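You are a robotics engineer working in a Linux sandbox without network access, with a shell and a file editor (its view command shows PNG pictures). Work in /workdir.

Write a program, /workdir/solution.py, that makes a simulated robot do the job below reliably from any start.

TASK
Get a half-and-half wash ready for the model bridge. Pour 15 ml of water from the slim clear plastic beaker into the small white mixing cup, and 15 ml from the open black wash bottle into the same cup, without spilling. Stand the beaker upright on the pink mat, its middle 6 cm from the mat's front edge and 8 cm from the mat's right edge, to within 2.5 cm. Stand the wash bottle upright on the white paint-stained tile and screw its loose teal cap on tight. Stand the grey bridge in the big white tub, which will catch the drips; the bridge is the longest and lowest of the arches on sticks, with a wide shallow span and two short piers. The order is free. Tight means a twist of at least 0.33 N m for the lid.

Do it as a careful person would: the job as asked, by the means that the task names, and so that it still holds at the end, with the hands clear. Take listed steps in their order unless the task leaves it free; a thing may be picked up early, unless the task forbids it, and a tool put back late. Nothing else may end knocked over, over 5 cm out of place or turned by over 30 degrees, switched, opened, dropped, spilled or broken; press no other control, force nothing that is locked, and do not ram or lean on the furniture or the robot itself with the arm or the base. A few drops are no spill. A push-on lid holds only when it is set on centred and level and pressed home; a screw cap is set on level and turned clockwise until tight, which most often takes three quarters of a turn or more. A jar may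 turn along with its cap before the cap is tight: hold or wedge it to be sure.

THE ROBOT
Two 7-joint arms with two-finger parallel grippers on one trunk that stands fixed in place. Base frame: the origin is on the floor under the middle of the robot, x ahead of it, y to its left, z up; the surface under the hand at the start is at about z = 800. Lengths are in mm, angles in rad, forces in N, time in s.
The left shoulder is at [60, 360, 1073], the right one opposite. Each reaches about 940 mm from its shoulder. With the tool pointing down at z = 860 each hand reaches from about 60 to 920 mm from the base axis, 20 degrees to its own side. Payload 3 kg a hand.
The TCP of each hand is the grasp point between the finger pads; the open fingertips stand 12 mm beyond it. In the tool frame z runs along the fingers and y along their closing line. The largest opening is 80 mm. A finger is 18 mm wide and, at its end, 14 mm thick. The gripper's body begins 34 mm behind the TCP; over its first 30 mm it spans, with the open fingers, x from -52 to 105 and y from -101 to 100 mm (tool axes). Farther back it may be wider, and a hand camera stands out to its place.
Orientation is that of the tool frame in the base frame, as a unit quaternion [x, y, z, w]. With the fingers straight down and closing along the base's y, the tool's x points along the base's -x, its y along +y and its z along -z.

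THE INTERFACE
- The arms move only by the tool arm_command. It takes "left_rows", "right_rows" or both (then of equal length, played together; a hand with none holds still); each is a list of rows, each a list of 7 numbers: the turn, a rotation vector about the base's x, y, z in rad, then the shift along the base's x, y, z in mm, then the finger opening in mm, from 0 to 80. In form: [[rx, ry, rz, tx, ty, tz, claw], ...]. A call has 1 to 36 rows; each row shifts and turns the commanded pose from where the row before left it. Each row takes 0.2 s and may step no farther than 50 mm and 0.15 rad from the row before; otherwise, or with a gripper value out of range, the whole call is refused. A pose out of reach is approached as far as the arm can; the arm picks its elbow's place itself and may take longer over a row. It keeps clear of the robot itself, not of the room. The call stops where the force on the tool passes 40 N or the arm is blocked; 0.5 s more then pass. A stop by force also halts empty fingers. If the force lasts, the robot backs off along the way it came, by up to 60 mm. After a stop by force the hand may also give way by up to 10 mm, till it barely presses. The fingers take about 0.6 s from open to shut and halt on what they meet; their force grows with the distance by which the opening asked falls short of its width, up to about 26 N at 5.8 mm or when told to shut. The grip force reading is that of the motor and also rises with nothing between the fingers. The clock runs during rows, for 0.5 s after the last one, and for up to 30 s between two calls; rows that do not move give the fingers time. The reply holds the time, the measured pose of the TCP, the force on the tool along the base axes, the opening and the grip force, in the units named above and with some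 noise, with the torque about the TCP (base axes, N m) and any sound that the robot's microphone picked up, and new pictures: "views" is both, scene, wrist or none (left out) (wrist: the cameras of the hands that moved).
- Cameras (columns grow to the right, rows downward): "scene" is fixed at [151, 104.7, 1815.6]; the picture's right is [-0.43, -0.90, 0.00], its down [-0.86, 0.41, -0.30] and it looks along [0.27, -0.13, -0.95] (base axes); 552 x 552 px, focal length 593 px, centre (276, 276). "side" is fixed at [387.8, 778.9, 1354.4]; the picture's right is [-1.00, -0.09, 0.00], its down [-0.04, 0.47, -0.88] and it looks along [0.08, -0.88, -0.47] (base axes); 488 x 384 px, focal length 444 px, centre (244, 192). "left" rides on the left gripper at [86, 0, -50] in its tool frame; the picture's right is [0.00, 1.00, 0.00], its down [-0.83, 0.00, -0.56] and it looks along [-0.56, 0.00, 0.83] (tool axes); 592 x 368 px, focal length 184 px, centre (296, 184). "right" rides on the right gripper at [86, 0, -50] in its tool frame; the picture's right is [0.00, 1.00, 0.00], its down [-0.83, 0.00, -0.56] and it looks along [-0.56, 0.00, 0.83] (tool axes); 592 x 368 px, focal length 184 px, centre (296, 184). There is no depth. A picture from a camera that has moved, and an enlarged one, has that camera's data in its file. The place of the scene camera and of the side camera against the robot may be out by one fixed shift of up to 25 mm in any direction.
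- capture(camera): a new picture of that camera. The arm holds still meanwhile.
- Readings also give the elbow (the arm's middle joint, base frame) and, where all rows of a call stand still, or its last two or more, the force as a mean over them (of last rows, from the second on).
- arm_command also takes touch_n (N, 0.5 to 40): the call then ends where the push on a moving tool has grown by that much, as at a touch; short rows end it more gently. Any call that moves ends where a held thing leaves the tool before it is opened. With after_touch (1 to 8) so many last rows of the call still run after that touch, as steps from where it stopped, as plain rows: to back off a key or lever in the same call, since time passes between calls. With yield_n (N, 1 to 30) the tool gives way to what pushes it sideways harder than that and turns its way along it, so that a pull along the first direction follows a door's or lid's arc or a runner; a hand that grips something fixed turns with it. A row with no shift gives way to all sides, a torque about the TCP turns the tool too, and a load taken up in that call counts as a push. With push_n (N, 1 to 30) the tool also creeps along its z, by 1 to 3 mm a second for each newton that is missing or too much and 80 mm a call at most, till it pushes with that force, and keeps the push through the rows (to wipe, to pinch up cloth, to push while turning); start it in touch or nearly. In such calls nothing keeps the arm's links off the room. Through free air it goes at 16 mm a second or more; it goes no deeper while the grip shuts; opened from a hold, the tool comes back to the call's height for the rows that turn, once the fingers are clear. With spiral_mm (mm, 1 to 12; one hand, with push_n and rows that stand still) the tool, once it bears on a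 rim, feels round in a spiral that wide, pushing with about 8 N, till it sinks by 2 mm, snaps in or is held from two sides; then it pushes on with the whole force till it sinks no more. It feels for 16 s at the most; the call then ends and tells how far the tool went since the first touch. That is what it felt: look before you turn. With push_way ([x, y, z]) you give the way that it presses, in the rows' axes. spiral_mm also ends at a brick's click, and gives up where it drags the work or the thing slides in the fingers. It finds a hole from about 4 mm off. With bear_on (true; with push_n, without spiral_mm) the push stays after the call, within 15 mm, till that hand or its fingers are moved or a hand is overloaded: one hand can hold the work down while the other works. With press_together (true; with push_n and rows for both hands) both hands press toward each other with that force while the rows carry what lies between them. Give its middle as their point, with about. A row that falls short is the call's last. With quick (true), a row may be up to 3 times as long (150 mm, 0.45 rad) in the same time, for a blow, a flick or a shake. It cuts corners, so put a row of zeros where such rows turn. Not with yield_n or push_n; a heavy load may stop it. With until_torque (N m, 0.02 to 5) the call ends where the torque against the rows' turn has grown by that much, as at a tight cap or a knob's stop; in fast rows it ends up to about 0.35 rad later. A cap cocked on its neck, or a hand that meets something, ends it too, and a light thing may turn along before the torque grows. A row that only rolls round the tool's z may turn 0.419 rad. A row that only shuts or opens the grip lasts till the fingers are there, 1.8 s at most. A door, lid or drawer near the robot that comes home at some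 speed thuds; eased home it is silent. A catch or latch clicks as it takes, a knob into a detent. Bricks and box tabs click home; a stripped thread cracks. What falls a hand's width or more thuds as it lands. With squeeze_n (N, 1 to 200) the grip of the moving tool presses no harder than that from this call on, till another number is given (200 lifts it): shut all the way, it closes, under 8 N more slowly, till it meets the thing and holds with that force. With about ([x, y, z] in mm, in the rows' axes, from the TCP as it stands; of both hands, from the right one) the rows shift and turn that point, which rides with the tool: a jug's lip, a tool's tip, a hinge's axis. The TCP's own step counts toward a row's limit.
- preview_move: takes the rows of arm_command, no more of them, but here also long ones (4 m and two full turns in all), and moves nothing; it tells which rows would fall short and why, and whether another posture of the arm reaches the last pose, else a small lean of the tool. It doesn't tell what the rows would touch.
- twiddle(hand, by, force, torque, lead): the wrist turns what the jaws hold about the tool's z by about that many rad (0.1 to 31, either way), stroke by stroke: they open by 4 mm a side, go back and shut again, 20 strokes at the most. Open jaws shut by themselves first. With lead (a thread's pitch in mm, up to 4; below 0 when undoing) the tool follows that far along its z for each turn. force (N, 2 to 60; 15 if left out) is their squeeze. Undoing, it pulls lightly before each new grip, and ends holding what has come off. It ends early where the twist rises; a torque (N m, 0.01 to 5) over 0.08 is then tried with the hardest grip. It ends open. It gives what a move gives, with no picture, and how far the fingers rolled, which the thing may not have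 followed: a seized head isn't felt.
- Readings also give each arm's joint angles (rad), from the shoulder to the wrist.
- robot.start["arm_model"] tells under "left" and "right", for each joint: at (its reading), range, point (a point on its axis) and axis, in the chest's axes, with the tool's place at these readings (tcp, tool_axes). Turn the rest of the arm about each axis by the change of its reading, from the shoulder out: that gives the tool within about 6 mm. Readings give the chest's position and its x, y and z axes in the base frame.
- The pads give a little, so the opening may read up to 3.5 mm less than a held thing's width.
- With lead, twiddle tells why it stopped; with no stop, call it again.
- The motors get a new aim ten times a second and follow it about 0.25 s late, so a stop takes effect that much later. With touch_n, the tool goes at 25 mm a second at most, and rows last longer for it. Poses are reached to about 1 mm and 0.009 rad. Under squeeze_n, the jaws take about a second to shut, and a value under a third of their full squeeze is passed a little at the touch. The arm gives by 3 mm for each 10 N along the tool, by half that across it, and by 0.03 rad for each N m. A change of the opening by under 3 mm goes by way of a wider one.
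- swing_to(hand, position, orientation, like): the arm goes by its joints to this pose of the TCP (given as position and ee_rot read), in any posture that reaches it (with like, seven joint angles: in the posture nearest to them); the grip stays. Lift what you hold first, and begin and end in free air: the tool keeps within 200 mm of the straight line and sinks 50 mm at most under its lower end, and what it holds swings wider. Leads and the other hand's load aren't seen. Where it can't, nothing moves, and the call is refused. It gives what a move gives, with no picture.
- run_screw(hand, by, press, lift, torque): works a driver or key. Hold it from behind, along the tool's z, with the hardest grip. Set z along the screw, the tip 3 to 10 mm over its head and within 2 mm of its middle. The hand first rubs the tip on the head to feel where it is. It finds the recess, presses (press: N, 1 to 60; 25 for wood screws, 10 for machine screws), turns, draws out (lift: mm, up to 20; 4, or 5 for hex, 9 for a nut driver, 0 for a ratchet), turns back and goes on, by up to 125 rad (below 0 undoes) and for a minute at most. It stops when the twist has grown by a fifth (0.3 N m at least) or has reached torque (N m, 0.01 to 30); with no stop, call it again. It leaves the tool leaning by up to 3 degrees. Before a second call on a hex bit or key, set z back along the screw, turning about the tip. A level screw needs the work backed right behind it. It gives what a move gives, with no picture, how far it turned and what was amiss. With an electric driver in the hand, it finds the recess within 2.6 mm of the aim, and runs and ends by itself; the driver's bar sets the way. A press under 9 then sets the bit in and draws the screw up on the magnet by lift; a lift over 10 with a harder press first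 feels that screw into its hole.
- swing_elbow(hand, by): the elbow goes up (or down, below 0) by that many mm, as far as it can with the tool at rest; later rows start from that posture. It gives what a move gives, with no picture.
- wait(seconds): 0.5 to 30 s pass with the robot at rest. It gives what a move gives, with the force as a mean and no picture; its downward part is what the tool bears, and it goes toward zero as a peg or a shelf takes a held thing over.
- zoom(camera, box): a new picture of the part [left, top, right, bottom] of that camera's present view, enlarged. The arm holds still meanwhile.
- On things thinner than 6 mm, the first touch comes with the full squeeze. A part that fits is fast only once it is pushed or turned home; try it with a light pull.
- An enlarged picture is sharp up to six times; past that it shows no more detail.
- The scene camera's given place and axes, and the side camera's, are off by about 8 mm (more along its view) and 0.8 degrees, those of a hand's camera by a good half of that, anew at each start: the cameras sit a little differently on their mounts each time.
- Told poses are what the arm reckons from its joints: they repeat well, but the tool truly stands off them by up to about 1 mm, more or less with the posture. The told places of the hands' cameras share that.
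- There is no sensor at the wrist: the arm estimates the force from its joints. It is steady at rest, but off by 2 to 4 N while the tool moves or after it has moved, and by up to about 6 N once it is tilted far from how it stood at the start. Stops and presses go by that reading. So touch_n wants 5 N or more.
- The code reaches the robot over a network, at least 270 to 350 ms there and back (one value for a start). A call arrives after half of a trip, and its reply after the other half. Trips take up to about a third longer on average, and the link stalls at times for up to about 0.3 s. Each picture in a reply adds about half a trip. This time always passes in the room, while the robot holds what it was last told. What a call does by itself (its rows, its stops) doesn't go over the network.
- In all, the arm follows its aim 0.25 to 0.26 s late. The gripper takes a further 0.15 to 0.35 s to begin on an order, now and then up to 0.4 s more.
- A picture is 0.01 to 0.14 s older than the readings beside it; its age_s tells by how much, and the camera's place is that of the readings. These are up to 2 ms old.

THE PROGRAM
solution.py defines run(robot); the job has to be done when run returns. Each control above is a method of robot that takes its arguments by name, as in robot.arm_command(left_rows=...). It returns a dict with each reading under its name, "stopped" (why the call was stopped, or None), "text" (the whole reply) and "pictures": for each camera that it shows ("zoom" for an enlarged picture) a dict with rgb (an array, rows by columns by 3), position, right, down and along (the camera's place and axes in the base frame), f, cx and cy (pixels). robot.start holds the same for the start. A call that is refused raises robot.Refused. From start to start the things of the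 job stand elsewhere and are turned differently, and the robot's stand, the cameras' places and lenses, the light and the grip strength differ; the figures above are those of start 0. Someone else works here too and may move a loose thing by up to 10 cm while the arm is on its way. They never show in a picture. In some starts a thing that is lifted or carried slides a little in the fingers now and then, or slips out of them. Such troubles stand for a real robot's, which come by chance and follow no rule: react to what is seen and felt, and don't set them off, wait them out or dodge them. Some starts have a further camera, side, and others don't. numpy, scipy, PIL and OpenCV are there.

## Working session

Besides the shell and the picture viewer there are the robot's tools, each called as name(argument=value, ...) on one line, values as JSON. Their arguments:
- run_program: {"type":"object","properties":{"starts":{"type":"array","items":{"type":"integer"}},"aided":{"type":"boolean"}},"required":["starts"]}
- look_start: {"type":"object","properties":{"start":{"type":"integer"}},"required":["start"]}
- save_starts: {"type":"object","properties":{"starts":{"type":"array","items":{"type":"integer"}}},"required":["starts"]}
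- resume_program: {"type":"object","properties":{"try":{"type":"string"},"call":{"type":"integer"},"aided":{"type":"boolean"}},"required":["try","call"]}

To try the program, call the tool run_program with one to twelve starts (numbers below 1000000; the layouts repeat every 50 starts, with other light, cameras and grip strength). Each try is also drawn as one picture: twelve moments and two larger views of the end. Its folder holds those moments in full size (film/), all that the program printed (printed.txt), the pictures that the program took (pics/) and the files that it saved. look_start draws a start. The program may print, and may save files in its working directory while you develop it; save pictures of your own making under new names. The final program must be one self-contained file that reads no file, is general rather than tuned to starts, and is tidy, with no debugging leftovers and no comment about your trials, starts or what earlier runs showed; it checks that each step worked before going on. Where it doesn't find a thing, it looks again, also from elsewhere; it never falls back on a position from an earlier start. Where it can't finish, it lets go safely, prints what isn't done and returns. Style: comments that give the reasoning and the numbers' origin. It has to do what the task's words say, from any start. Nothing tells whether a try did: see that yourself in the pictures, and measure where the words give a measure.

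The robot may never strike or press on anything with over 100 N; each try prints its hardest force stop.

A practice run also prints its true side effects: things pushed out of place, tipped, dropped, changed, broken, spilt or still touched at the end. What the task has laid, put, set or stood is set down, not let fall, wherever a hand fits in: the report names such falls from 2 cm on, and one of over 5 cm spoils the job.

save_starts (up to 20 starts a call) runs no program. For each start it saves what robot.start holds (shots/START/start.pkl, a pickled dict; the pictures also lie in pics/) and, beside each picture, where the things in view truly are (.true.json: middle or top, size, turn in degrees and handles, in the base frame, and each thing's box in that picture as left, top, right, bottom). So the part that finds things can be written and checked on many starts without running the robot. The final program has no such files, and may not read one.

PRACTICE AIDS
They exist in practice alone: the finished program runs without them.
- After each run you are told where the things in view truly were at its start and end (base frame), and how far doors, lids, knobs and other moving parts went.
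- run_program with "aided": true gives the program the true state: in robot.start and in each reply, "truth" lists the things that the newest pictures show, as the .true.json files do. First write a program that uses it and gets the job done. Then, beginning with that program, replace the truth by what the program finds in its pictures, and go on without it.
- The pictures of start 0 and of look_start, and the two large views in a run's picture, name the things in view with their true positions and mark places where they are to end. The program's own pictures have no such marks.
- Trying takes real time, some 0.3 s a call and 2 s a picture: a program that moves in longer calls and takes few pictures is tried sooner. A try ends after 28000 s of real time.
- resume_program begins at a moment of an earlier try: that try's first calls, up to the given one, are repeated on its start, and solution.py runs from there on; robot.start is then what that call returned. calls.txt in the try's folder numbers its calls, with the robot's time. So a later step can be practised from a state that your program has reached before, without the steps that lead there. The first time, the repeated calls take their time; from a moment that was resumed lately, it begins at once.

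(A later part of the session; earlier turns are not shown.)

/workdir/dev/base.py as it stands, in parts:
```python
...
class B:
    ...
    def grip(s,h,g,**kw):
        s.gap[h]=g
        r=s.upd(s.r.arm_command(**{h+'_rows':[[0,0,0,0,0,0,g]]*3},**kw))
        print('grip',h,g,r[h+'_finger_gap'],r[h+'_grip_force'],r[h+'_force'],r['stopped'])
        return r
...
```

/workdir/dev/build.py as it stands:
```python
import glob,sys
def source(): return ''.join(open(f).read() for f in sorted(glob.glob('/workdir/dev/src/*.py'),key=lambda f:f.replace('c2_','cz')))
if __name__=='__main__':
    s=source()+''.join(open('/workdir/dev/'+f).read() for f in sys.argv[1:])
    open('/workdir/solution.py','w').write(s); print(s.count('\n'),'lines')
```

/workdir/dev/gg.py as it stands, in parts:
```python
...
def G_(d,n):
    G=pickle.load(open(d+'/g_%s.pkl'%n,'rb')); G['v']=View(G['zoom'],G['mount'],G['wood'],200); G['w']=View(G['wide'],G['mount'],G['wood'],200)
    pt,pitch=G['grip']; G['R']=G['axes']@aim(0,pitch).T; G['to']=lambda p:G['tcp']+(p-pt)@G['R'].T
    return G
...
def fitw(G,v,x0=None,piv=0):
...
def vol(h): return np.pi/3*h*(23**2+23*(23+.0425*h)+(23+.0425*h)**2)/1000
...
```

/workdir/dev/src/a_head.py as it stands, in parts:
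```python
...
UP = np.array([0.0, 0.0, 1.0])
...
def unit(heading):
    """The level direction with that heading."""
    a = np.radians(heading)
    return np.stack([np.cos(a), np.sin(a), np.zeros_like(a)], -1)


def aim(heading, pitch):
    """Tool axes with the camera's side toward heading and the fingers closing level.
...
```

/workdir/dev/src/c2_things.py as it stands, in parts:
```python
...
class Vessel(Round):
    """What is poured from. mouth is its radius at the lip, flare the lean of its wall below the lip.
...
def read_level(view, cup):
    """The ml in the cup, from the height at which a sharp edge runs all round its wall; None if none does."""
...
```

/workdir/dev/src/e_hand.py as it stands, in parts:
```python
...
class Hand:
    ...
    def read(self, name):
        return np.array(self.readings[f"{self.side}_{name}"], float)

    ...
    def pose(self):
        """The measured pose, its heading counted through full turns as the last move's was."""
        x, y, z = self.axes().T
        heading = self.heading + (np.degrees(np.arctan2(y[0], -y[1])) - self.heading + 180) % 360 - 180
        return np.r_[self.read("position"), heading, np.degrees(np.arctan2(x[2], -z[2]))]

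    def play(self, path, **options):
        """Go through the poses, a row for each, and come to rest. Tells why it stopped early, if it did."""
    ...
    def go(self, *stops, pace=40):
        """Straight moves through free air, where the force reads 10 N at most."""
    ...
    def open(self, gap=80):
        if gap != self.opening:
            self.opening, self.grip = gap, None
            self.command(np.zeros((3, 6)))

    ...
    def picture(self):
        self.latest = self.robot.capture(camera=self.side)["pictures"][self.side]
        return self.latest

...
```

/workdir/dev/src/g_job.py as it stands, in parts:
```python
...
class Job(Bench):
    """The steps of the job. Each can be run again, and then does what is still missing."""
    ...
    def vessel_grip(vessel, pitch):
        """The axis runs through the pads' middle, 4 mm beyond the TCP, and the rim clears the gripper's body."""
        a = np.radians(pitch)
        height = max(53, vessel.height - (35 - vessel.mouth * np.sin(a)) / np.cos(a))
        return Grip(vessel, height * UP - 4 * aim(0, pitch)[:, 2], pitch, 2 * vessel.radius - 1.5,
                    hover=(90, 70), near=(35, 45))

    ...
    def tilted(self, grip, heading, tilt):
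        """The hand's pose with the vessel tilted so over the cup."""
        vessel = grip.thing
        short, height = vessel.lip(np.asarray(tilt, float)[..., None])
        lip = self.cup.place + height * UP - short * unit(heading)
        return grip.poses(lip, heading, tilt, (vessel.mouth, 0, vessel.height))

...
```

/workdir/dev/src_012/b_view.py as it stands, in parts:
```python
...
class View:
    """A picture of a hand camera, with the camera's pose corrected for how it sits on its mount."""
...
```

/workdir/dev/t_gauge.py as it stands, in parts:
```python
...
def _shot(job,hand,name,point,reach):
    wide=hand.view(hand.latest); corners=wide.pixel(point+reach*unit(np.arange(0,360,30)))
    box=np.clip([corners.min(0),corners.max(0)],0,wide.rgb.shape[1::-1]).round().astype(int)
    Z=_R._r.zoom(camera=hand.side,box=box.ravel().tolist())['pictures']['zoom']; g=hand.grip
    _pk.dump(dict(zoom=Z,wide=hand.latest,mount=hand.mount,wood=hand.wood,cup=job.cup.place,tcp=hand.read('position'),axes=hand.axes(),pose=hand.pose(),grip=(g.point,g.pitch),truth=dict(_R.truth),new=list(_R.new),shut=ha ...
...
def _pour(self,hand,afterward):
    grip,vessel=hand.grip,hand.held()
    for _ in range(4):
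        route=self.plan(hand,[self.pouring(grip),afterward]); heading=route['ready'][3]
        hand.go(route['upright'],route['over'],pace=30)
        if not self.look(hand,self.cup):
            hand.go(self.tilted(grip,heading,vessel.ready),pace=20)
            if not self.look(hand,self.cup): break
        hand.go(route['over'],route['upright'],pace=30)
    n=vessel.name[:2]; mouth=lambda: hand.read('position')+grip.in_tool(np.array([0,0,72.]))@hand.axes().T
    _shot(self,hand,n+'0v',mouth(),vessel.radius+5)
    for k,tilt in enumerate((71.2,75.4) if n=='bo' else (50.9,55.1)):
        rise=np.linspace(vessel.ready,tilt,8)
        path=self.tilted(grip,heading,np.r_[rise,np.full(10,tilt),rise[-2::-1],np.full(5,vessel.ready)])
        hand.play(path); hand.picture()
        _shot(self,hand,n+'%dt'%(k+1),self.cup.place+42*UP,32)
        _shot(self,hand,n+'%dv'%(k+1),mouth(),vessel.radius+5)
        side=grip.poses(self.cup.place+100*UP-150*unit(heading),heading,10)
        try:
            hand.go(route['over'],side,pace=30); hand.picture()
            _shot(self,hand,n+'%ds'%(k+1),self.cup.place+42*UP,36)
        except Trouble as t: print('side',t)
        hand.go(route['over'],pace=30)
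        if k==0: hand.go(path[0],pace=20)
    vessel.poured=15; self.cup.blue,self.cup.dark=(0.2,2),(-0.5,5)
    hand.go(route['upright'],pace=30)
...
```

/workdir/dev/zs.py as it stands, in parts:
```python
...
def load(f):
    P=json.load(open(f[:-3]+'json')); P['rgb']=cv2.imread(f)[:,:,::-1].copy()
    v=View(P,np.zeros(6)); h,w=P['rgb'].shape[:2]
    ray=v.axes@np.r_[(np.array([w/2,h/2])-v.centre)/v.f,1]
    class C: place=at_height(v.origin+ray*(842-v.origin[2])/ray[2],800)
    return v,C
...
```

View /workdir/v/p.png

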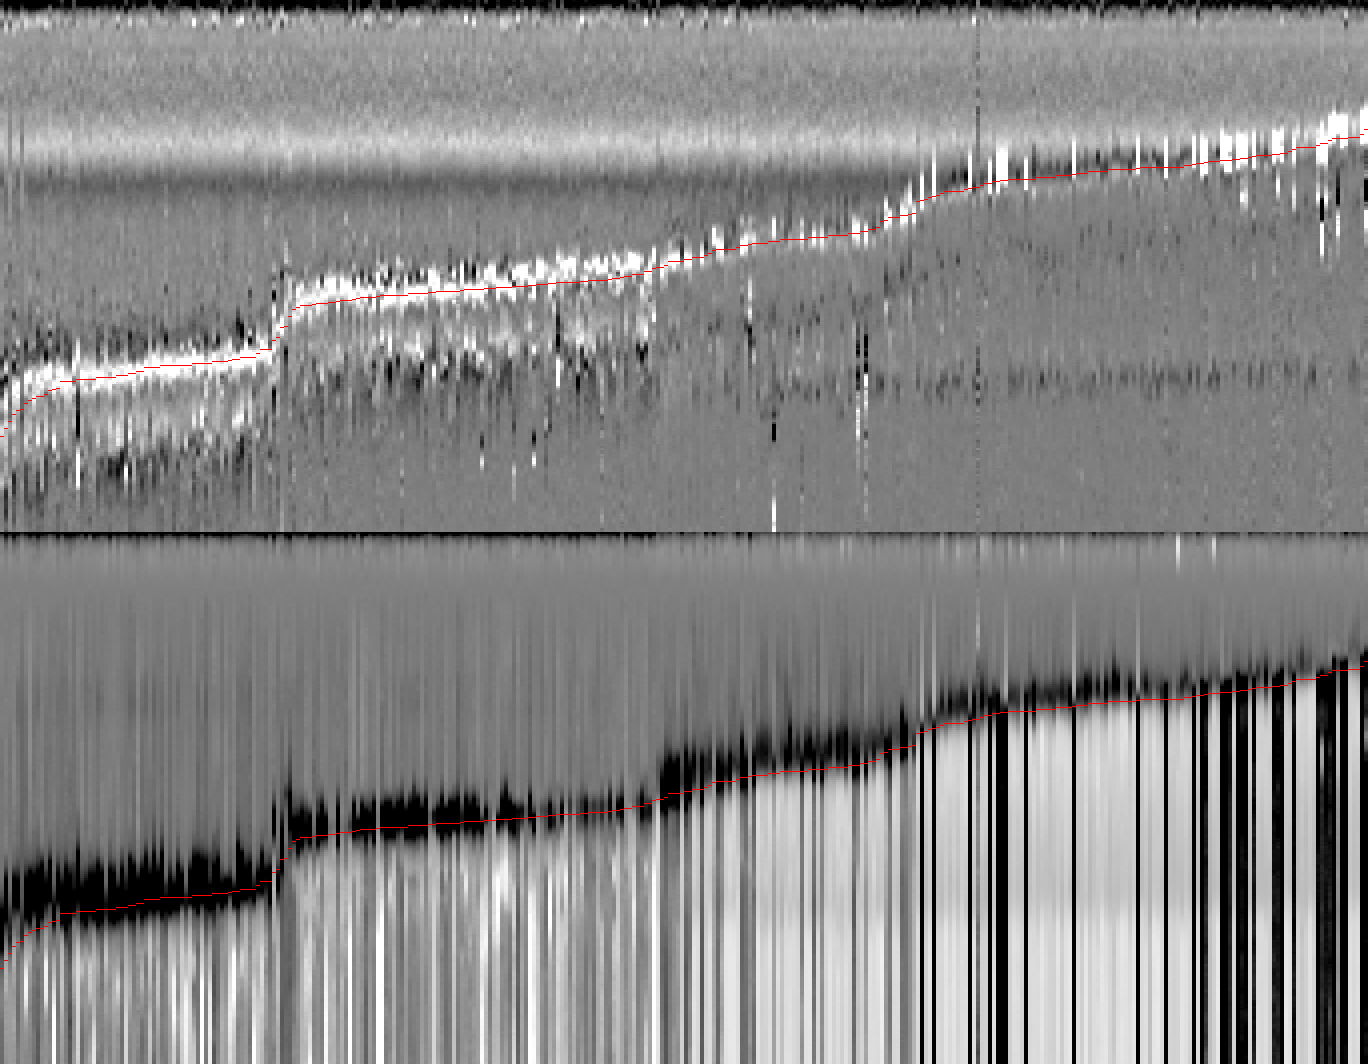

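```bash
cd /workdir/dev; cat > gt.py <<'E'
from gg import *
D=pickle.load(open('pol.pkl','rb'))
CAM=np.array([[0,1,0],[-.829,0,-.559],[-.559,0,.829]]).T
def wide(f):
    P=json.load(open(f[:-3]+'json')); P['rgb']=cv2.imread(f)[:,:,::-1].copy(); v=View(P,np.zeros(6),gap=200)
    axes=Rotation.from_matrix(v.axes@CAM.T).as_matrix(); tcp=v.origin-axes@[86,0,-50]
    pitch=np.degrees(np.arctan2(axes[2,0],-axes[2,2]))+30; p0=min((62,71,52,42),key=lambda p:abs(p-pitch))
    st=sorted(glob.glob(os.path.dirname(f)+'/../state*.pkl'))
    if st: v=View(P,pickle.load(open(st[0],'rb'))['hands']['right' in f]['mount'],gap=200)
    g=Job.vessel_grip(BE,p0); R=axes@aim(0,p0).T
    return dict(R=R,to=lambda p:tcp+(p-g.point)@R.T,pitch=pitch),v
BE=Vessel("beaker", 27.5, 72, (23, 0), (25, 47), mouth=27.5, flare=3, ready=30, onset=46.8,blue=(0.2, 0.55), dark=(-1, 0.4), step=0.22)
if __name__=='__main__':
  T={}
  for run,L in itertools.groupby(D,key=lambda d:d['tag'][:7]):
    L=list(L); n=[int(d['tag'][-3:]) for d in L]; gaps=np.flatnonzero(np.diff(n)>14)
    if not len(gaps) or run[:3] in('045',): continue
    k=gaps[0]+1; ws=sorted(f for f in glob.glob(os.path.dirname(L[0]['f'])+'/*.png') if 'left' in f or 'right' in f)
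    prev=lambda m:[f for f in ws if int(f.split('/')[-1][:3])<m]
    fs=[prev(n[k])[-2]]+[prev(m)[-1] for m in n[k:]]
    X=[]
    for f in fs:
        G,v=wide(f); X.append(fitw(G,v)[0])
    V=np.array([vol(x[2]) for x in X]); r=np.array([d['old'] or 0 for d in L[k:]])-L[k-1]['old']
    black=['B' if np.median(d['pol'][0,238])-np.median(d['pol'][0,40])>.9 else 'p' for d in L[k:]]
    print(run,'%.0f'%G['pitch'],'h0 %.1f'%X[0][2],'true',V[0]-V[1:],'read-true',r-(V[0]-V[1:]),''.join(black),'wash %.1f'%L[k-1]['old'])
    for d,t in zip(L[k:],V[0]-V[1:]): T[d['tag']]=(L[k-1]['tag'],t)
  pickle.dump(T,open('gt.pkl','wb'))
E
time python3 gt.py
```

```text
021/169 71 h0 45.3 true [-0.4 -0.4 -0.4] read-true [ 5.4 16.6 17.2] ppp wash 15.6
021/170 62 h0 46.4 true [0.8 0.8 0.8 0.8] read-true [ 7.7 14.6 16.1 18. ] Bppp wash 16.1
021/171 62 h0 45.4 true [0. 0. 0. 0.] read-true [ 4.6 14.3 14.6 18.9] pppp wash 17.4
021/173 62 h0 45.8 true [0.4 0.4 0.4] read-true [ 7.6 14.2 17.6] Bpp wash 16.8
021/174 62 h0 47.0 true [0.8 0.8 0.8] read-true [ 5.2 15.4 16.3] ppp wash 15.6
021/176 62 h0 45.7 true [0.1 0.1 0.1] read-true [ 5.9 13.6 16.3] ppp wash 16.3
021/177 62 h0 45.6 true [-0.3 -0.3 -0.3] read-true [ 5.5 17.  20.2] pBB wash 16.3
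021/178 62 h0 45.8 true [0.3 0.3 0.3] read-true [ 5.4 14.4 17.7] ppp wash 16.2
021/179 62 h0 46.1 true [-0.8 -0.8] read-true [ 6.1 20.2] pB wash 16.1
024/181 62 h0 26.0 true [-8.8 -8.8 -8.8 -8.8 -8.8 -8.8 -8.8] read-true [19.2 24.1 21.8 21.8 23.2 23.8 24.9] pBBBBBB wash 20.1
024/182 62 h0 46.6 true [-0.7 -0.7 -0.7] read-true [16.8 20.9 24.6] ppp wash 10.9
024/183 62 h0 46.4 true [0.9 0.9 0.9 0.9] read-true [ 7.1 15.5 15.8 18. ] BBBB wash 17.0
024/184 62 h0 46.1 true [-0.8 -0.8 -0.8] read-true [ 6.  15.9 18. ] ppp wash 16.3
024/187 62 h0 44.8 true [-0.6 -0.6] read-true [ 7.1 19.2] BB wash 15.3
024/188 62 h0 46.5 true [0.1 0.1 0.1 0.1] read-true [ 0.3 15.  15.3 17.3] BppB wash 16.3
024/189 62 h0 45.9 true [1.4 1.4 1.4 1.4] read-true [ 4.7 14.8 15.1 17.9] pppp wash 17.0
024/190 62 h0 45.2 true [0.2] read-true [26.5] p wash 4.5
024/192 62 h0 45.5 true [-0.7 -0.7] read-true [ 7.5 19.2] pB wash 17.8
025/177 62 h0 46.1 true [0.4 5. ] read-true [ 4.2 12.1] Bp wash 16.4
025/181 62 h0 47.8 true [-0.2 13.  16.9] read-true [11.6  1.7  1.1] ppp wash 16.8
025/192 62 h0 46.7 true [0.2 7.8] read-true [ 5.7 13.4] pB wash 15.7
025/193 62 h0 45.9 true [-0.2  8.  17.6 18.9] read-true [ 8.1  7.7 -1.  -1.1] pppp wash 16.1
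025/194 62 h0 47.1 true [0.1 5.4] read-true [ 4.8 11.6] BB wash 15.8
025/195 62 h0 45.0 true [0.  5.6] read-true [ 4.9 16. ] pB wash 16.1
025/196 62 h0 45.7 true [ 0.1  9.4 18.7] read-true [8.4 6.6 0.1] ppp wash 16.1
025/199 62 h0 46.5 true [-0.2  5.5 16.6] read-true [ 4.2  9.9 -0.1] BpB wash 16.3
034/195 62 h0 45.6 true [ 7.  14.  17.4] read-true [-0.6 -0.4 -1.2] Bpp wash 13.8
034/200 62 h0 46.1 true [ 7.1 16.2] read-true [0.7 1. ] BB wash 14.5
034/202 62 h0 45.5 true [ 8.  15.6] read-true [-2.6 -2.8] pp wash 17.4
034/204 62 h0 45.8 true [ 9.  17.8] read-true [-2.2 -0.4] pB wash 15.0
034/205 62 h0 45.2 true [ 8.5 14.5] read-true [-0.7  0.1] pp wash 15.1
034/206 62 h0 45.4 true [ 7.3 17.7] read-true [-0.4  0.5] pB wash 14.4
034/208 62 h0 46.0 true [ 9.5 18.4] read-true [-2.  -3.1] pp wash 14.0
035/206 62 h0 46.7 true [ 8.7 18.8] read-true [-1.5 -4. ] pp wash 15.4
035/211 71 h0 46.5 true [12.3 16. ] read-true [-1.4 -0.1] pp wash 15.8
035/212 62 h0 45.7 true [ 6.8 16.4 18. ] read-true [-2.1 -2.7 -2.5] ppp wash 14.5
035/213 62 h0 44.5 true [ 6.9 14.7 16.5] read-true [-1.8 -1.8 -1.8] ppp wash 17.0
035/214 62 h0 46.1 true [ 9.8 16.2 19.6] read-true [-4.3 -4.3 -5. ] ppp wash 16.5
035/215 61 h0 45.2 true [ 6.8 14.  17.3] read-true [-0.3 -1.  -0.5] Bpp wash 15.0
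036/177 62 h0 46.6 true [ 3.5 17.3] read-true [-0.1 -0.6] Bp wash 14.7
036/181 62 h0 46.4 true [ 5.7 17.9 21.4] read-true [-1.5 -4.2 -4.5] Bpp wash 14.5
036/209 62 h0 46.8 true [ 8.6 12.2 15.3] read-true [ 0.7 -0.2 -0. ] BBB wash 15.4
041/216 62 h0 45.9 true [ 7.2 14.9 16.2 -1.4] read-true [-1.1 -0.8 -1.5 18.1] pppp wash 13.5
041/217 62 h0 51.2 true [ 8.1 16.5] read-true [-0.8 -0.8] pp wash 14.5
041/219 71 h0 47.2 true [ 4.8 17.7] read-true [-2.9 -2.5] pp wash 15.9
041/222 62 h0 43.4 true [ 6.8 16.6] read-true [-0.3 -0.2] pp wash 14.5
041/223 62 h0 44.1 true [ 6.5 14.2 15.3] read-true [3.5 2.8 3.2] ppp wash 12.0
041/225 62 h0 46.3 true [ 5.3 14.2] read-true [0.4 0.1] pp wash 14.5
043/222 62 h0 46.5 true [ 8.  17.5] read-true [-2.8 -3.1] pp wash 15.8
043/225 62 h0 46.4 true [ 5.8 14.5] read-true [-0.6 -0.6] BB wash 15.4
043/227 62 h0 46.4 true [ 5.2 17.8] read-true [-1.5 -1.9] Bp wash 15.2
043/228 62 h0 45.8 true [ 5.1 19.5] read-true [-1.6 -3. ] Bp wash 15.2
043/229 62 h0 45.5 true [ 4.7 15.2] read-true [-1.4 -1.5] pB wash 15.9
043/230 62 h0 46.0 true [ 6.4 17.3] read-true [-0.9 -1.2] pp wash 14.7
044/232 62 h0 44.9 true [ 7.9 19.5] read-true [-3.9 -4. ] Bp wash 20.9
044/233 62 h0 33.0 true [-16.3 -13.2  -9.8] read-true [25.2 24.9 24.4] BBB wash 15.2
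044/234 62 h0 47.1 true [ 4.8 17.6] read-true [-1.1  0.2] BB wash 15.0
044/235 62 h0 45.8 true [ 6.8 16. ] read-true [ 0.  -0.2] pp wash 14.7
044/236 52 h0 49.1 true [ 3.5 19.7] read-true [-0.3  0.3] pB wash 16.2
044/237 62 h0 42.7 true [ 6.2 18.2] read-true [-2. -1.] BB wash 15.0
044/241 62 h0 48.8 true [ 4.6 15.7] read-true [-1.3 -1.4] BB wash 15.7
real	0m59.607s
user	0m57.905s
sys	0m1.659s
```

```bash
cd /workdir/dev; python3 - <<'E'
s=open('t_gauge.py').read()
a=s.index("    for k,tilt in enumerate"); b=s.index("    vessel.poured=15")
s=s[:a]+'''    off=np.r_[55*unit(heading+90)+85*UP,0,0]*(n==SPILL)
    if n==SPILL:
        hand.go(route['over'],self.tilted(grip,heading,vessel.ready)+off,pace=15); _R.wait(seconds=2); hand.picture(); _shot(self,hand,n+'0v',mouth(),vessel.radius+5)
    print(n,'pitch',grip.pitch,'shut %.2f'%(hand.shut_pose[4]-grip.pitch),end=' ')
    for k,tilt in enumerate((70.7,74.9) if n=='bo' else (50.4,54.6)):
        rise=tilt-(tilt-vessel.ready)*np.linspace(1,0,15)**2.5
        e0=grip.pitch-hand.pose()[4]-vessel.ready; t0=hand.readings['time']
        hand.play(self.tilted(grip,heading,np.r_[rise,np.full(8,tilt)])+off)
        print('| start %.2f peak %.2f t %.1f'%(e0,grip.pitch-hand.pose()[4]-tilt,hand.readings['time']-t0),end=' ')
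        hand.play(self.tilted(grip,heading,np.r_[np.linspace(tilt,vessel.ready,9),np.full(10,vessel.ready)])+off); hand.picture()
        if n!=SPILL: _shot(self,hand,n+'%dt'%(k+1),self.cup.place+42*UP,32)
        _shot(self,hand,n+'%dv'%(k+1),mouth(),vessel.radius+5)
    print()
    if n==SPILL: raise _Done()
    hand.go(route['over'],pace=30)
'''+s[b:]+'''
class _Done(BaseException): pass
_run2=run
def run(robot):
    try: _run2(robot)
    except _Done: pass
SPILL='be'
'''
open('t_spill.py','w').write(s)
E
python3 build.py wrap.py t_spill.py
```

```text
1810 lines
```

run_program(starts=[232,233,234,235,236,237,239,241], aided=true)

```text
start 232: the program ran to its end; ended at 196 s after 88 calls; force stops 0; side effects: spilled 17 ml or g; water beaker is still touched; something was spilt; picture: runs/046_start232/film.png
truly, at the start (base frame, mm): water beaker middle [404.0, -160.0, 836.0], turned 178.0 degrees; mixing cup middle [480.0, -190.0, 821.0], turned 118.0 degrees; craft mat middle [850.0, 20.0, 792.0], turned -90.0 degrees; wash bottle middle [483.0, -88.0, 845.0], turned 118.0 degrees; palette tile middle [430.0, 67.0, 803.0], turned -60.0 degrees; low model bridge arch middle [821.0, 159.0, 810.0], turned -104.0 degrees; slop tub middle [368.0, 266.0, 840.0], turned 102.0 degrees; booth fan switch middle [756.0, 142.0, 1181.0], turned to -24.0 degrees (shut -24.0, open 24.0); booth light switch middle [770.0, 88.0, 1181.0], turned to 24.0 degrees (shut -24.0, open 24.0); left-hand brick wing wall middle [782.0, 324.0, 811.0], turned -121.0 degrees; left-hand stone wing wall middle [737.0, 385.0, 811.0], turned -85.0 degrees; right-hand stone wing wall middle [645.0, -32.0, 806.0], turned -88.0 degrees; lid middle [370.0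, 170.0, 808.0], turned -90.0 degrees; stone tunnel portal middle [928.0, 255.0, 833.0], turned -92.0 degrees; brick tunnel portal middle [866.0, 362.0, 817.0], turned -63.0 degrees; left-hand stone wing wall middle [789.0, -27.0, 806.0], turned -94.0 degrees
truly, at the end (base frame, mm): water beaker middle [483.0, -271.0, 943.0], turned 3.0 degrees; mixing cup middle [480.0, -190.0, 821.0], turned 118.0 degrees; craft mat middle [850.0, 20.0, 792.0], turned -90.0 degrees; wash bottle middle [496.0, -75.0, 845.0], turned 118.0 degrees; palette tile middle [430.0, 67.0, 803.0], turned -60.0 degrees; low model bridge arch middle [821.0, 159.0, 810.0], turned -104.0 degrees; slop tub middle [368.0, 266.0, 840.0], turned 102.0 degrees; left-hand brick wing wall middle [645.0, -174.0, 806.0], turned -87.0 degrees; flat paintbrush middle [705.0, -340.0, 806.0], turned 86.0 degrees; right-hand brick wing wall middle [640.0, -104.0, 806.0], turned -93.0 degrees; mixing cup middle [760.0, -390.0, 823.0], turned -70.0 degrees; right-hand stone wing wall middle [645.0, -32.0, 806.0], turned -88.0 degrees; left-hand brick wing wall middle [792.0, -188.0, 806.0], turned -92.0 degrees; right-hand stone wing wall middle [790.0, -123.0, 806.0], turned -87.0 degrees; rinse jar middle [810.0, -520.0, 842.0], turned -90.0 degrees; left-hand stone wing wall middle [789.0, -27.0, 806.0], turned -94.0 degrees
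truly, parts that move: booth fan switch turns from -24 (shut) to 24 (open) degrees: -24 at the start, -24 to -24 on the way, -24 at the end; booth light switch turns from -24 (shut) to 24 (open) degrees: 24 at the start, 24 to 24 on the way, 24 at the end
bo pitch 62 shut -0.02 | start 0.10 peak 0.16 t 6.7 | start -0.21 peak -0.04 t 7.3 
be pitch 62 shut 0.22 | start -0.03 peak 0.11 t 9.5 | start -0.21 peak -0.12 t 6.7

start 233: the program ran to its end; ended at 198 s after 89 calls; force stops 0; side effects: spilled 16 ml or g; water beaker is still touched; something was spilt; picture: runs/046_start233/film.png
truly, at the start (base frame, mm): water beaker middle [508.0, -208.0, 836.0], turned 151.0 degrees; mixing cup middle [325.0, -125.0, 821.0], turned 106.0 degrees; craft mat middle [850.0, 20.0, 792.0], turned -90.0 degrees; wash bottle middle [444.0, -56.0, 845.0], turned 37.0 degrees; palette tile middle [496.0, 91.0, 805.0], turned -29.0 degrees; low model bridge arch middle [821.0, 159.0, 810.0], turned -104.0 degrees; slop tub middle [454.0, 378.0, 840.0], turned 163.0 degrees; booth fan switch middle [756.0, 142.0, 1181.0], turned to -24.0 degrees (shut -24.0, open 24.0); booth light switch middle [770.0, 88.0, 1181.0], turned to 24.0 degrees (shut -24.0, open 24.0); flat paintbrush middle [705.0, -340.0, 806.0], turned 86.0 degrees; mixing cup middle [760.0, -390.0, 823.0], turned -70.0 degrees; left-hand brick wing wall middle [645.0, -174.0, 806.0], turned -87.0 degrees; left-hand brick wing wall middle [782.0, 323.0, 811.0], turned -121.0 degrees; left-hand stone wing wall middle [737.0, 385.0, 811.0], turned -85.0 degrees; right-hand brick wing wall middle [640.0, -105.0, 806.0], turned -93.0 degrees; stone tunnel portal middle [928.0,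 255.0, 833.0], turned -92.0 degrees
truly, at the end (base frame, mm): water beaker middle [347.0, -200.0, 943.0], turned 151.0 degrees; mixing cup middle [325.0, -125.0, 821.0], turned 106.0 degrees; craft mat middle [850.0, 20.0, 792.0], turned -90.0 degrees; wash bottle middle [391.0, -36.0, 845.0], turned 45.0 degrees; palette tile middle [496.0, 91.0, 805.0], turned -29.0 degrees; low model bridge arch middle [821.0, 159.0, 810.0], turned -104.0 degrees; slop tub middle [454.0, 378.0, 840.0], turned 163.0 degrees; left-hand brick wing wall middle [645.0, -174.0, 806.0], turned -87.0 degrees; right-hand brick wing wall middle [640.0, -105.0, 806.0], turned -93.0 degrees; lid middle [370.0, 170.0, 808.0], turned -90.0 degrees; right-hand stone wing wall middle [645.0, -32.0, 806.0], turned -88.0 degrees; flat paintbrush middle [705.0, -340.0, 806.0], turned 86.0 degrees; sponge middle [595.0, 650.0, 816.0]
truly, parts that move: booth fan switch turns from -24 (shut) to 24 (open) degrees: -24 at the start, -24 to -24 on the way, -24 at the end; booth light switch turns from -24 (shut) to 24 (open) degrees: 24 at the start, 24 to 24 on the way, 24 at the end; airbrush trigger slides from 0 (shut) to 4 (open) mm: -0 at the start, -0 to -0 on the way, -0 at the end
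bo pitch 62 shut 0.16 | start 0.20 peak -0.22 t 6.5 | start 0.22 peak -0.27 t 7.0 
be pitch 62 shut -0.23 | start 0.15 peak -0.21 t 9.3 | start 0.15 peak -0.06 t 6.6

start 234: the program ran to its end; ended at 196 s after 88 calls; force stops 0; side effects: spilled 15 ml or g; water beaker is still touched; something was spilt; picture: runs/046_start234/film.png
truly, at the start (base frame, mm): water beaker middle [454.0, -269.0, 836.0], turned 18.0 degrees; mixing cup middle [373.0, -317.0, 821.0], turned -66.0 degrees; craft mat middle [850.0, 70.0, 792.0], turned -90.0 degrees; wash bottle middle [338.0, -169.0, 845.0], turned -30.0 degrees; palette tile middle [393.0, -12.0, 803.0], turned 38.0 degrees; low model bridge arch middle [821.0, 209.0, 810.0], turned -104.0 degrees; slop tub middle [372.0, 459.0, 840.0], turned 112.0 degrees; booth fan switch middle [756.0, 192.0, 1181.0], turned to -24.0 degrees (shut -24.0, open 24.0); booth light switch middle [770.0, 138.0, 1181.0], turned to 24.0 degrees (shut -24.0, open 24.0); flat paintbrush middle [705.0, -290.0, 806.0], turned 86.0 degrees; mixing cup middle [760.0, -340.0, 823.0], turned -70.0 degrees; left-hand brick wing wall middle [645.0, -124.0, 806.0], turned -87.0 degrees; lid middle [370.0, 220.0, 808.0], turned -90.0 degrees; right-hand stone wing wall middle [645.0, 18.0, 806.0], turned -88.0 degrees; rinse jar middle [810.0, -470.0, 842.0], turned -90.0 degrees; left-hand brick wing wall middle [782.0, 374.0, 811.0], turned -121.0 degrees
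truly, at the end (base frame, mm): water beaker middle [443.0, -354.0, 941.0], turned 19.0 degrees; mixing cup middle [373.0, -317.0, 821.0], turned -66.0 degrees; craft mat middle [850.0, 70.0, 792.0], turned -90.0 degrees; wash bottle middle [360.0, -165.0, 845.0], turned -60.0 degrees; palette tile middle [393.0, -12.0, 803.0], turned 38.0 degrees; low model bridge arch middle [821.0, 209.0, 810.0], turned -104.0 degrees; slop tub middle [372.0, 459.0, 840.0], turned 112.0 degrees; flat paintbrush middle [705.0, -290.0, 806.0], turned 86.0 degrees; mixing cup middle [760.0, -340.0, 823.0], turned -70.0 degrees; left-hand brick wing wall middle [645.0, -124.0, 806.0], turned -87.0 degrees; rinse jar middle [810.0, -470.0, 842.0], turned -90.0 degrees; right-hand brick wing wall middle [640.0, -54.0, 806.0], turned -93.0 degrees; sponge middle [595.0, 700.0, 816.0]
truly, parts that move: booth fan switch turns from -24 (shut) to 24 (open) degrees: -24 at the start, -24 to -24 on the way, -24 at the end; booth light switch turns from -24 (shut) to 24 (open) degrees: 24 at the start, 24 to 24 on the way, 24 at the end; airbrush trigger slides from 0 (shut) to 4 (open) mm: -0 at the start, -0 to -0 on the way, -0 at the end
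bo pitch 62 shut 0.08 | start 0.04 peak -0.24 t 6.5 | start 0.55 peak -0.24 t 7.0 
be pitch 62 shut -0.08 | start 0.28 peak -0.41 t 9.3 | start 0.25 peak -0.11 t 6.5

start 235: the program ran to its end; ended at 188 s after 88 calls; force stops 0; side effects: spilled 15 ml or g; water beaker is still touched; something was spilt; picture: runs/046_start235/film.png
truly, at the start (base frame, mm): water beaker middle [419.0, -282.0, 836.0], turned -29.0 degrees; mixing cup middle [354.0, -179.0, 821.0], turned -148.0 degrees; craft mat middle [850.0, 20.0, 792.0], turned -90.0 degrees; wash bottle middle [511.0, -227.0, 845.0], turned -20.0 degrees; palette tile middle [356.0, -58.0, 803.0], turned 8.0 degrees; low model bridge arch middle [821.0, 159.0, 810.0], turned -104.0 degrees; slop tub middle [494.0, 207.0, 840.0], turned 110.0 degrees; booth fan switch middle [756.0, 142.0, 1181.0], turned to -24.0 degrees (shut -24.0, open 24.0); booth light switch middle [770.0, 88.0, 1181.0], turned to 24.0 degrees (shut -24.0, open 24.0); flat paintbrush middle [705.0, -340.0, 806.0], turned 86.0 degrees; right-hand stone wing wall middle [645.0, -32.0, 806.0], turned -88.0 degrees; lid middle [370.0, 170.0, 808.0], turned -90.0 degrees; mixing cup middle [760.0, -390.0, 823.0], turned -70.0 degrees; left-hand brick wing wall middle [645.0, -174.0, 806.0], turned -87.0 degrees; right-hand brick wing wall middle [640.0, -104.0, 806.0], turned -93.0 degrees; left-hand brick wing wall middle [782.0, 324.0, 811.0], turned -121.0 degrees
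truly, at the end (base frame, mm): water beaker middle [335.0, -256.0, 943.0], turned -41.0 degrees; mixing cup middle [354.0, -179.0, 821.0], turned -148.0 degrees; craft mat middle [850.0, 20.0, 792.0], turned -90.0 degrees; wash bottle middle [479.0, -165.0, 845.0], turned 17.0 degrees; palette tile middle [356.0, -58.0, 803.0], turned 8.0 degrees; low model bridge arch middle [821.0, 159.0, 810.0], turned -104.0 degrees; slop tub middle [494.0, 207.0, 840.0], turned 110.0 degrees; left-hand brick wing wall middle [645.0, -174.0, 806.0], turned -87.0 degrees; right-hand brick wing wall middle [640.0, -104.0, 806.0], turned -93.0 degrees; flat paintbrush middle [705.0, -340.0, 806.0], turned 86.0 degrees; right-hand stone wing wall middle [645.0, -32.0, 806.0], turned -88.0 degrees; lid middle [370.0, 170.0, 808.0], turned -90.0 degrees; sponge middle [595.0, 650.0, 816.0]
truly, parts that move: booth fan switch turns from -24 (shut) to 24 (open) degrees: -24 at the start, -24 to -24 on the way, -24 at the end; booth light switch turns from -24 (shut) to 24 (open) degrees: 24 at the start, 24 to 24 on the way, 24 at the end; airbrush trigger slides from 0 (shut) to 4 (open) mm: -0 at the start, -0 to -0 on the way, -0 at the end
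bo pitch 62 shut -0.23 | start 0.03 peak -0.12 t 6.6 | start 0.16 peak -0.31 t 7.0 
be pitch 62 shut -0.08 | start 0.13 peak -0.51 t 9.3 | start 0.45 peak -0.35 t 6.6

start 236: the program ran to its end; ended at 197 s after 87 calls; force stops 0; side effects: spilled 13 ml or g; water beaker is still touched; something was spilt; picture: runs/046_start236/film.png
truly, at the start (base frame, mm): water beaker middle [368.0, -279.0, 836.0], turned 80.0 degrees; mixing cup middle [390.0, -145.0, 821.0], turned -150.0 degrees; craft mat middle [850.0, 70.0, 792.0], turned -90.0 degrees; wash bottle middle [495.0, 95.0, 845.0], turned 132.0 degrees; palette tile middle [352.0, -23.0, 803.0], turned -49.0 degrees; low model bridge arch middle [822.0, 209.0, 810.0], turned -104.0 degrees; slop tub middle [376.0, 117.0, 840.0], turned 4.0 degrees; booth fan switch middle [756.0, 192.0, 1181.0], turned to -24.0 degrees (shut -24.0, open 24.0); booth light switch middle [770.0, 138.0, 1181.0], turned to 24.0 degrees (shut -24.0, open 24.0); left-hand brick wing wall middle [645.0, -124.0, 806.0], turned -87.0 degrees; lid middle [370.0, 220.0, 808.0], turned -90.0 degrees; flat paintbrush middle [705.0, -290.0, 806.0], turned 86.0 degrees; right-hand brick wing wall middle [640.0, -55.0, 806.0], turned -93.0 degrees; mixing cup middle [760.0, -340.0, 823.0], turned -70.0 degrees; left-hand brick wing wall middle [792.0, -138.0, 806.0], turned -92.0 degrees; right-hand stone wing wall middle [645.0, 18.0, 806.0], turned -88.0 degrees
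truly, at the end (base frame, mm): water beaker middle [336.0, -202.0, 941.0], turned 62.0 degrees; mixing cup middle [390.0, -145.0, 821.0], turned -150.0 degrees; craft mat middle [850.0, 70.0, 792.0], turned -90.0 degrees; wash bottle middle [496.0, -210.0, 845.0], turned -168.0 degrees; palette tile middle [352.0, -23.0, 803.0], turned -49.0 degrees; low model bridge arch middle [822.0, 209.0, 810.0], turned -104.0 degrees; slop tub middle [376.0, 117.0, 840.0], turned 4.0 degrees; left-hand brick wing wall middle [645.0, -124.0, 806.0], turned -87.0 degrees; right-hand brick wing wall middle [640.0, -55.0, 806.0], turned -93.0 degrees; flat paintbrush middle [705.0, -290.0, 806.0], turned 86.0 degrees; right-hand stone wing wall middle [645.0, 18.0, 806.0], turned -88.0 degrees; lid middle [370.0, 220.0, 808.0], turned -90.0 degrees; sponge middle [595.0, 700.0, 816.0]
truly, parts that move: booth fan switch turns from -24 (shut) to 24 (open) degrees: -24 at the start, -24 to -24 on the way, -24 at the end; booth light switch turns from -24 (shut) to 24 (open) degrees: 24 at the start, 24 to 24 on the way, 24 at the end; airbrush trigger slides from 0 (shut) to 4 (open) mm: -0 at the start, -0 to -0 on the way, -0 at the end
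bo pitch 62 shut -0.06 | start 0.32 peak -0.44 t 6.5 | start 0.44 peak -0.27 t 7.0 
be pitch 52 shut -0.11 | start -0.10 peak 0.22 t 9.3 | start 0.08 peak -0.33 t 6.5

start 237: the program ran to its end; ended at 206 s after 88 calls; force stops 0; side effects: spilled 14 ml or g; water beaker is still touched; something was spilt; picture: runs/046_start237/film.png
truly, at the start (base frame, mm): water beaker middle [303.0, -254.0, 836.0], turned -7.0 degrees; mixing cup middle [470.0, -350.0, 821.0], turned -115.0 degrees; craft mat middle [800.0, 20.0, 792.0], turned -90.0 degrees; wash bottle middle [464.0, 30.0, 845.0], turned 20.0 degrees; palette tile middle [428.0, -149.0, 803.0], turned 150.0 degrees; low model bridge arch middle [771.0, 159.0, 810.0], turned -104.0 degrees; slop tub middle [348.0, 303.0, 840.0], turned 68.0 degrees; booth fan switch middle [706.0, 142.0, 1181.0], turned to -24.0 degrees (shut -24.0, open 24.0); booth light switch middle [720.0, 88.0, 1181.0], turned to 24.0 degrees (shut -24.0, open 24.0); left-hand brick wing wall middle [595.0, -174.0, 806.0], turned -87.0 degrees; flat paintbrush middle [655.0, -340.0, 806.0], turned 86.0 degrees; lid middle [320.0, 170.0, 808.0], turned -90.0 degrees; right-hand brick wing wall middle [590.0, -105.0, 806.0], turned -93.0 degrees; mixing cup middle [710.0, -390.0, 823.0], turned -70.0 degrees
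truly, at the end (base frame, mm): water beaker middle [546.0, -328.0, 943.0], turned 35.0 degrees; mixing cup middle [470.0, -350.0, 821.0], turned -115.0 degrees; craft mat middle [800.0, 20.0, 792.0], turned -90.0 degrees; wash bottle middle [279.0, -76.0, 845.0], turned -25.0 degrees; palette tile middle [428.0, -149.0, 803.0], turned 150.0 degrees; low model bridge arch middle [771.0, 159.0, 810.0], turned -104.0 degrees; slop tub middle [348.0, 303.0, 840.0], turned 68.0 degrees; flat paintbrush middle [655.0, -340.0, 806.0], turned 86.0 degrees; mixing cup middle [710.0, -390.0, 823.0], turned -70.0 degrees; left-hand brick wing wall middle [595.0, -174.0, 806.0], turned -87.0 degrees; right-hand brick wing wall middle [590.0, -105.0, 806.0], turned -93.0 degrees; left-hand brick wing wall middle [742.0, -188.0, 806.0], turned -92.0 degrees; rinse jar middle [760.0, -520.0, 842.0], turned -90.0 degrees; right-hand stone wing wall middle [740.0, -123.0, 806.0], turned -87.0 degrees; right-hand stone wing wall middle [595.0, -32.0, 806.0], turned -88.0 degrees; left-hand stone wing wall middle [739.0, -27.0, 806.0], turned -94.0 degrees
truly, parts that move: booth fan switch turns from -24 (shut) to 24 (open) degrees: -24 at the start, -24 to -24 on the way, -24 at the end; booth light switch turns from -24 (shut) to 24 (open) degrees: 24 at the start, 24 to 24 on the way, 24 at the end; airbrush trigger slides from 0 (shut) to 4 (open) mm: -0 at the start, -0 to -0 on the way, -0 at the end; small spray bottle trigger turns from 0 (shut) to 20 (open) degrees: -0 at the start, -0 to -0 on the way, -0 at the end
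bo pitch 62 shut 0.06 | start 0.00 peak -0.27 t 6.9 | start 0.34 peak -0.17 t 7.5 
be pitch 62 shut -0.14 | start 0.11 peak -0.03 t 9.6 | start 0.19 peak -0.25 t 6.9

start 239: the program ran to its end; ended at 191 s after 87 calls; force stops 0; side effects: spilled 17 ml or g; water beaker is still touched; something was spilt; picture: runs/046_start239/film.png
truly, at the start (base frame, mm): water beaker middle [399.0, -371.0, 836.0], turned 10.0 degrees; mixing cup middle [438.0, -216.0, 821.0], turned -144.0 degrees; craft mat middle [900.0, 70.0, 792.0], turned -90.0 degrees; wash bottle middle [473.0, 2.0, 845.0], turned 146.0 degrees; palette tile middle [550.0, 153.0, 805.0], turned -55.0 degrees; low model bridge arch middle [871.0, 209.0, 810.0], turned -104.0 degrees; slop tub middle [490.0, 359.0, 840.0], turned 49.0 degrees; booth fan switch middle [806.0, 192.0, 1181.0], turned to -24.0 degrees (shut -24.0, open 24.0); booth light switch middle [820.0, 138.0, 1181.0], turned to 24.0 degrees (shut -24.0, open 24.0); lid middle [420.0, 220.0, 808.0], turned -90.0 degrees; flat paintbrush middle [755.0, -290.0, 806.0], turned 86.0 degrees; mixing cup middle [810.0, -340.0, 823.0], turned -70.0 degrees; left-hand brick wing wall middle [695.0, -124.0, 806.0], turned -87.0 degrees; airbrush trigger middle [717.0, 600.0, 893.0], slid to -0.0 (shut 0.0, open 4.0); left-hand stone wing wall middle [787.0, 435.0, 811.0], turned -85.0 degrees; left-hand brick wing wall middle [832.0, 374.0, 811.0], turned -121.0 degrees
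truly, at the end (base frame, mm): water beaker middle [419.0, -293.0, 941.0], turned -32.0 degrees; mixing cup middle [438.0, -216.0, 821.0], turned -144.0 degrees; craft mat middle [900.0, 70.0, 792.0], turned -90.0 degrees; wash bottle middle [515.0, -45.0, 845.0], turned 162.0 degrees; palette tile middle [550.0, 153.0, 805.0], turned -55.0 degrees; low model bridge arch middle [871.0, 209.0, 810.0], turned -104.0 degrees; slop tub middle [490.0, 359.0, 840.0], turned 49.0 degrees; flat paintbrush middle [755.0, -290.0, 806.0], turned 86.0 degrees; left-hand brick wing wall middle [695.0, -124.0, 806.0], turned -87.0 degrees; right-hand brick wing wall middle [690.0, -54.0, 806.0], turned -93.0 degrees; mixing cup middle [810.0, -340.0, 823.0], turned -70.0 degrees
truly, parts that move: booth fan switch turns from -24 (shut) to 24 (open) degrees: -24 at the start, -24 to -24 on the way, -24 at the end; booth light switch turns from -24 (shut) to 24 (open) degrees: 24 at the start, 24 to 24 on the way, 24 at the end; airbrush trigger slides from 0 (shut) to 4 (open) mm: -0 at the start, -0 to -0 on the way, -0 at the end; top bench drawer unit drawer slides from 0 (shut) to 475 (open) mm: 0 at the start, 0 to 0 on the way, 0 at the end
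bo pitch 62 shut -0.08 | start 0.10 peak -0.11 t 6.6 | start 0.34 peak -0.12 t 7.0 
be pitch 62 shut 0.32 | start -0.01 peak -0.49 t 9.4 | start 0.32 peak -0.15 t 6.7

start 241: the program ran to its end; ended at 210 s after 91 calls; force stops 0; side effects: spilled 13 ml or g; water beaker is still touched; something was spilt; picture: runs/046_start241/film.png
truly, at the start (base frame, mm): water beaker middle [410.0, -152.0, 836.0], turned 168.0 degrees; mixing cup middle [408.0, -70.0, 821.0], turned -56.0 degrees; craft mat middle [900.0, 70.0, 792.0], turned -90.0 degrees; wash bottle middle [547.0, -192.0, 845.0], turned 51.0 degrees; palette tile middle [384.0, 127.0, 803.0], turned 76.0 degrees; low model bridge arch middle [872.0, 209.0, 810.0], turned -104.0 degrees; slop tub middle [544.0, 181.0, 840.0], turned 176.0 degrees; booth fan switch middle [806.0, 192.0, 1181.0], turned to -24.0 degrees (shut -24.0, open 24.0); booth light switch middle [820.0, 138.0, 1181.0], turned to 24.0 degrees (shut -24.0, open 24.0); flat paintbrush middle [755.0, -290.0, 806.0], turned 86.0 degrees; lid middle [420.0, 220.0, 808.0], turned -90.0 degrees; right-hand stone wing wall middle [695.0, 18.0, 806.0], turned -88.0 degrees; left-hand brick wing wall middle [695.0, -124.0, 806.0], turned -87.0 degrees; mixing cup middle [810.0, -340.0, 823.0], turned -70.0 degrees; right-hand brick wing wall middle [690.0, -55.0, 806.0], turned -93.0 degrees
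truly, at the end (base frame, mm): water beaker middle [353.0, -127.0, 943.0], turned 156.0 degrees; mixing cup middle [408.0, -70.0, 821.0], turned -56.0 degrees; craft mat middle [900.0, 70.0, 792.0], turned -90.0 degrees; wash bottle middle [531.0, -105.0, 845.0], turned 66.0 degrees; palette tile middle [384.0, 127.0, 803.0], turned 76.0 degrees; low model bridge arch middle [872.0, 209.0, 810.0], turned -104.0 degrees; slop tub middle [544.0, 181.0, 840.0], turned 176.0 degrees; lid middle [420.0, 220.0, 808.0], turned -90.0 degrees; left-hand brick wing wall middle [695.0, -124.0, 806.0], turned -87.0 degrees; right-hand brick wing wall middle [690.0, -55.0, 806.0], turned -93.0 degrees; right-hand stone wing wall middle [695.0, 18.0, 806.0], turned -88.0 degrees
truly, parts that move: booth fan switch turns from -24 (shut) to 24 (open) degrees: -24 at the start, -24 to -24 on the way, -24 at the end; booth light switch turns from -24 (shut) to 24 (open) degrees: 24 at the start, 24 to 24 on the way, 24 at the end; airbrush trigger slides from 0 (shut) to 4 (open) mm: -0 at the start, -0 to -0 on the way, -0 at the end
bo pitch 62 shut 0.21 | start 0.28 peak -0.46 t 7.1 | start 0.14 peak 0.19 t 7.3 
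be pitch 62 shut -0.02 | start -0.00 peak -0.09 t 9.8 | start 0.33 peak -0.22 t 7.0
```

```bash
cd /workdir/dev; cat > g2.py <<'E'
from gg import *
S=dict(zip((232,233,234,235,236,237,239,241),(17,16,15,15,13,14,17,13)))
for d in sorted(glob.glob('../runs/046*')):
    V=[];H=[]
    for k in range(3):
        G=G_(d,'be%dv'%k); x,s=fitw(G,G['v']); V.append(vol(x[2])); H.append(x[2]); t=G['truth']['water beaker']
    yaw=(t['yaw']-G['pose'][3])%360
    T=[np.array(re.findall(r'(?:shut|peak) (\S+)',l),float) for l in open(d+'/printed.txt') if 'pitch' in l]
    L=[]
    for n in ('bo1t','bo2t'):
        G=G_(d,n); L.append(read_level(G['v'],type('C',(),dict(place=G['cup']))) or 0)
    b=G['truth']['wash bottle']
    print(d[-3:],'h0 %.1f'%H[0],'ellipse',V[0]-np.array(V[1:]),'spill',S[int(d[-3:])],'tilt err ml',(T[1][1:]+T[1][0])*2.23,'yaw %.0f'%yaw,t['tilt'],'| bottle',np.array(L),(T[0][1:]+T[0][0])*2.23,b['tilt'],'yaw %.0f'%((b['yaw']-G['pose'][3])%360))
for d in sorted(glob.glob('../runs/045*')):
    G=G_(d,'be1v'); print(d[-3:],(G['truth']['water beaker']['yaw']-G['pose'][3])%360//1,end='; ')
E
python3 g2.py
```

```text
232 h0 46.4 ellipse [10.7 19.8] spill 17 tilt err ml [0.7 0.2] yaw 228 30 | bottle [ 6.4 14. ] [ 0.3 -0.1] 40 yaw 178
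233 h0 47.5 ellipse [ 6.9 16.6] spill 16 tilt err ml [-1.  -0.6] yaw 1 30 | bottle [ 6.  14.7] [-0.1 -0.2] 40 yaw 125
234 h0 46.6 ellipse [ 6.2 15.7] spill 15 tilt err ml [-1.1 -0.4] yaw 184 30 | bottle [ 6.6 18.4] [-0.4 -0.4] 40 yaw 78
235 h0 47.3 ellipse [ 7.6 17.5] spill 15 tilt err ml [-1.3 -1. ] yaw 199 30 | bottle [ 4.6 14. ] [-0.8 -1.2] 39 yaw 168
236 h0 47.7 ellipse [ 6.4 14.2] spill 13 tilt err ml [ 0.2 -1. ] yaw 332 30 | bottle [ 5.6 15.4] [-1.1 -0.7] 40 yaw 50
237 h0 47.1 ellipse [ 7.7 16.9] spill 14 tilt err ml [-0.4 -0.9] yaw 155 30 | bottle [ 6.8 14.7] [-0.5 -0.2] 40 yaw 43
239 h0 46.5 ellipse [ 7.9 17.7] spill 17 tilt err ml [-0.4  0.4] yaw 208 30 | bottle [ 6.4 16.3] [-0.4 -0.4] 40 yaw 15
241 h0 47.8 ellipse [ 6.7 13.8] spill 13 tilt err ml [-0.2 -0.5] yaw 66 30 | bottle [ 6.4 17.8] [-0.6  0.9] 40 yaw 275
232 227.0; 233 1.0; 234 183.0; 236 331.0; 237 172.0; 238 194.0; 240 312.0; 241 66.0; 
```

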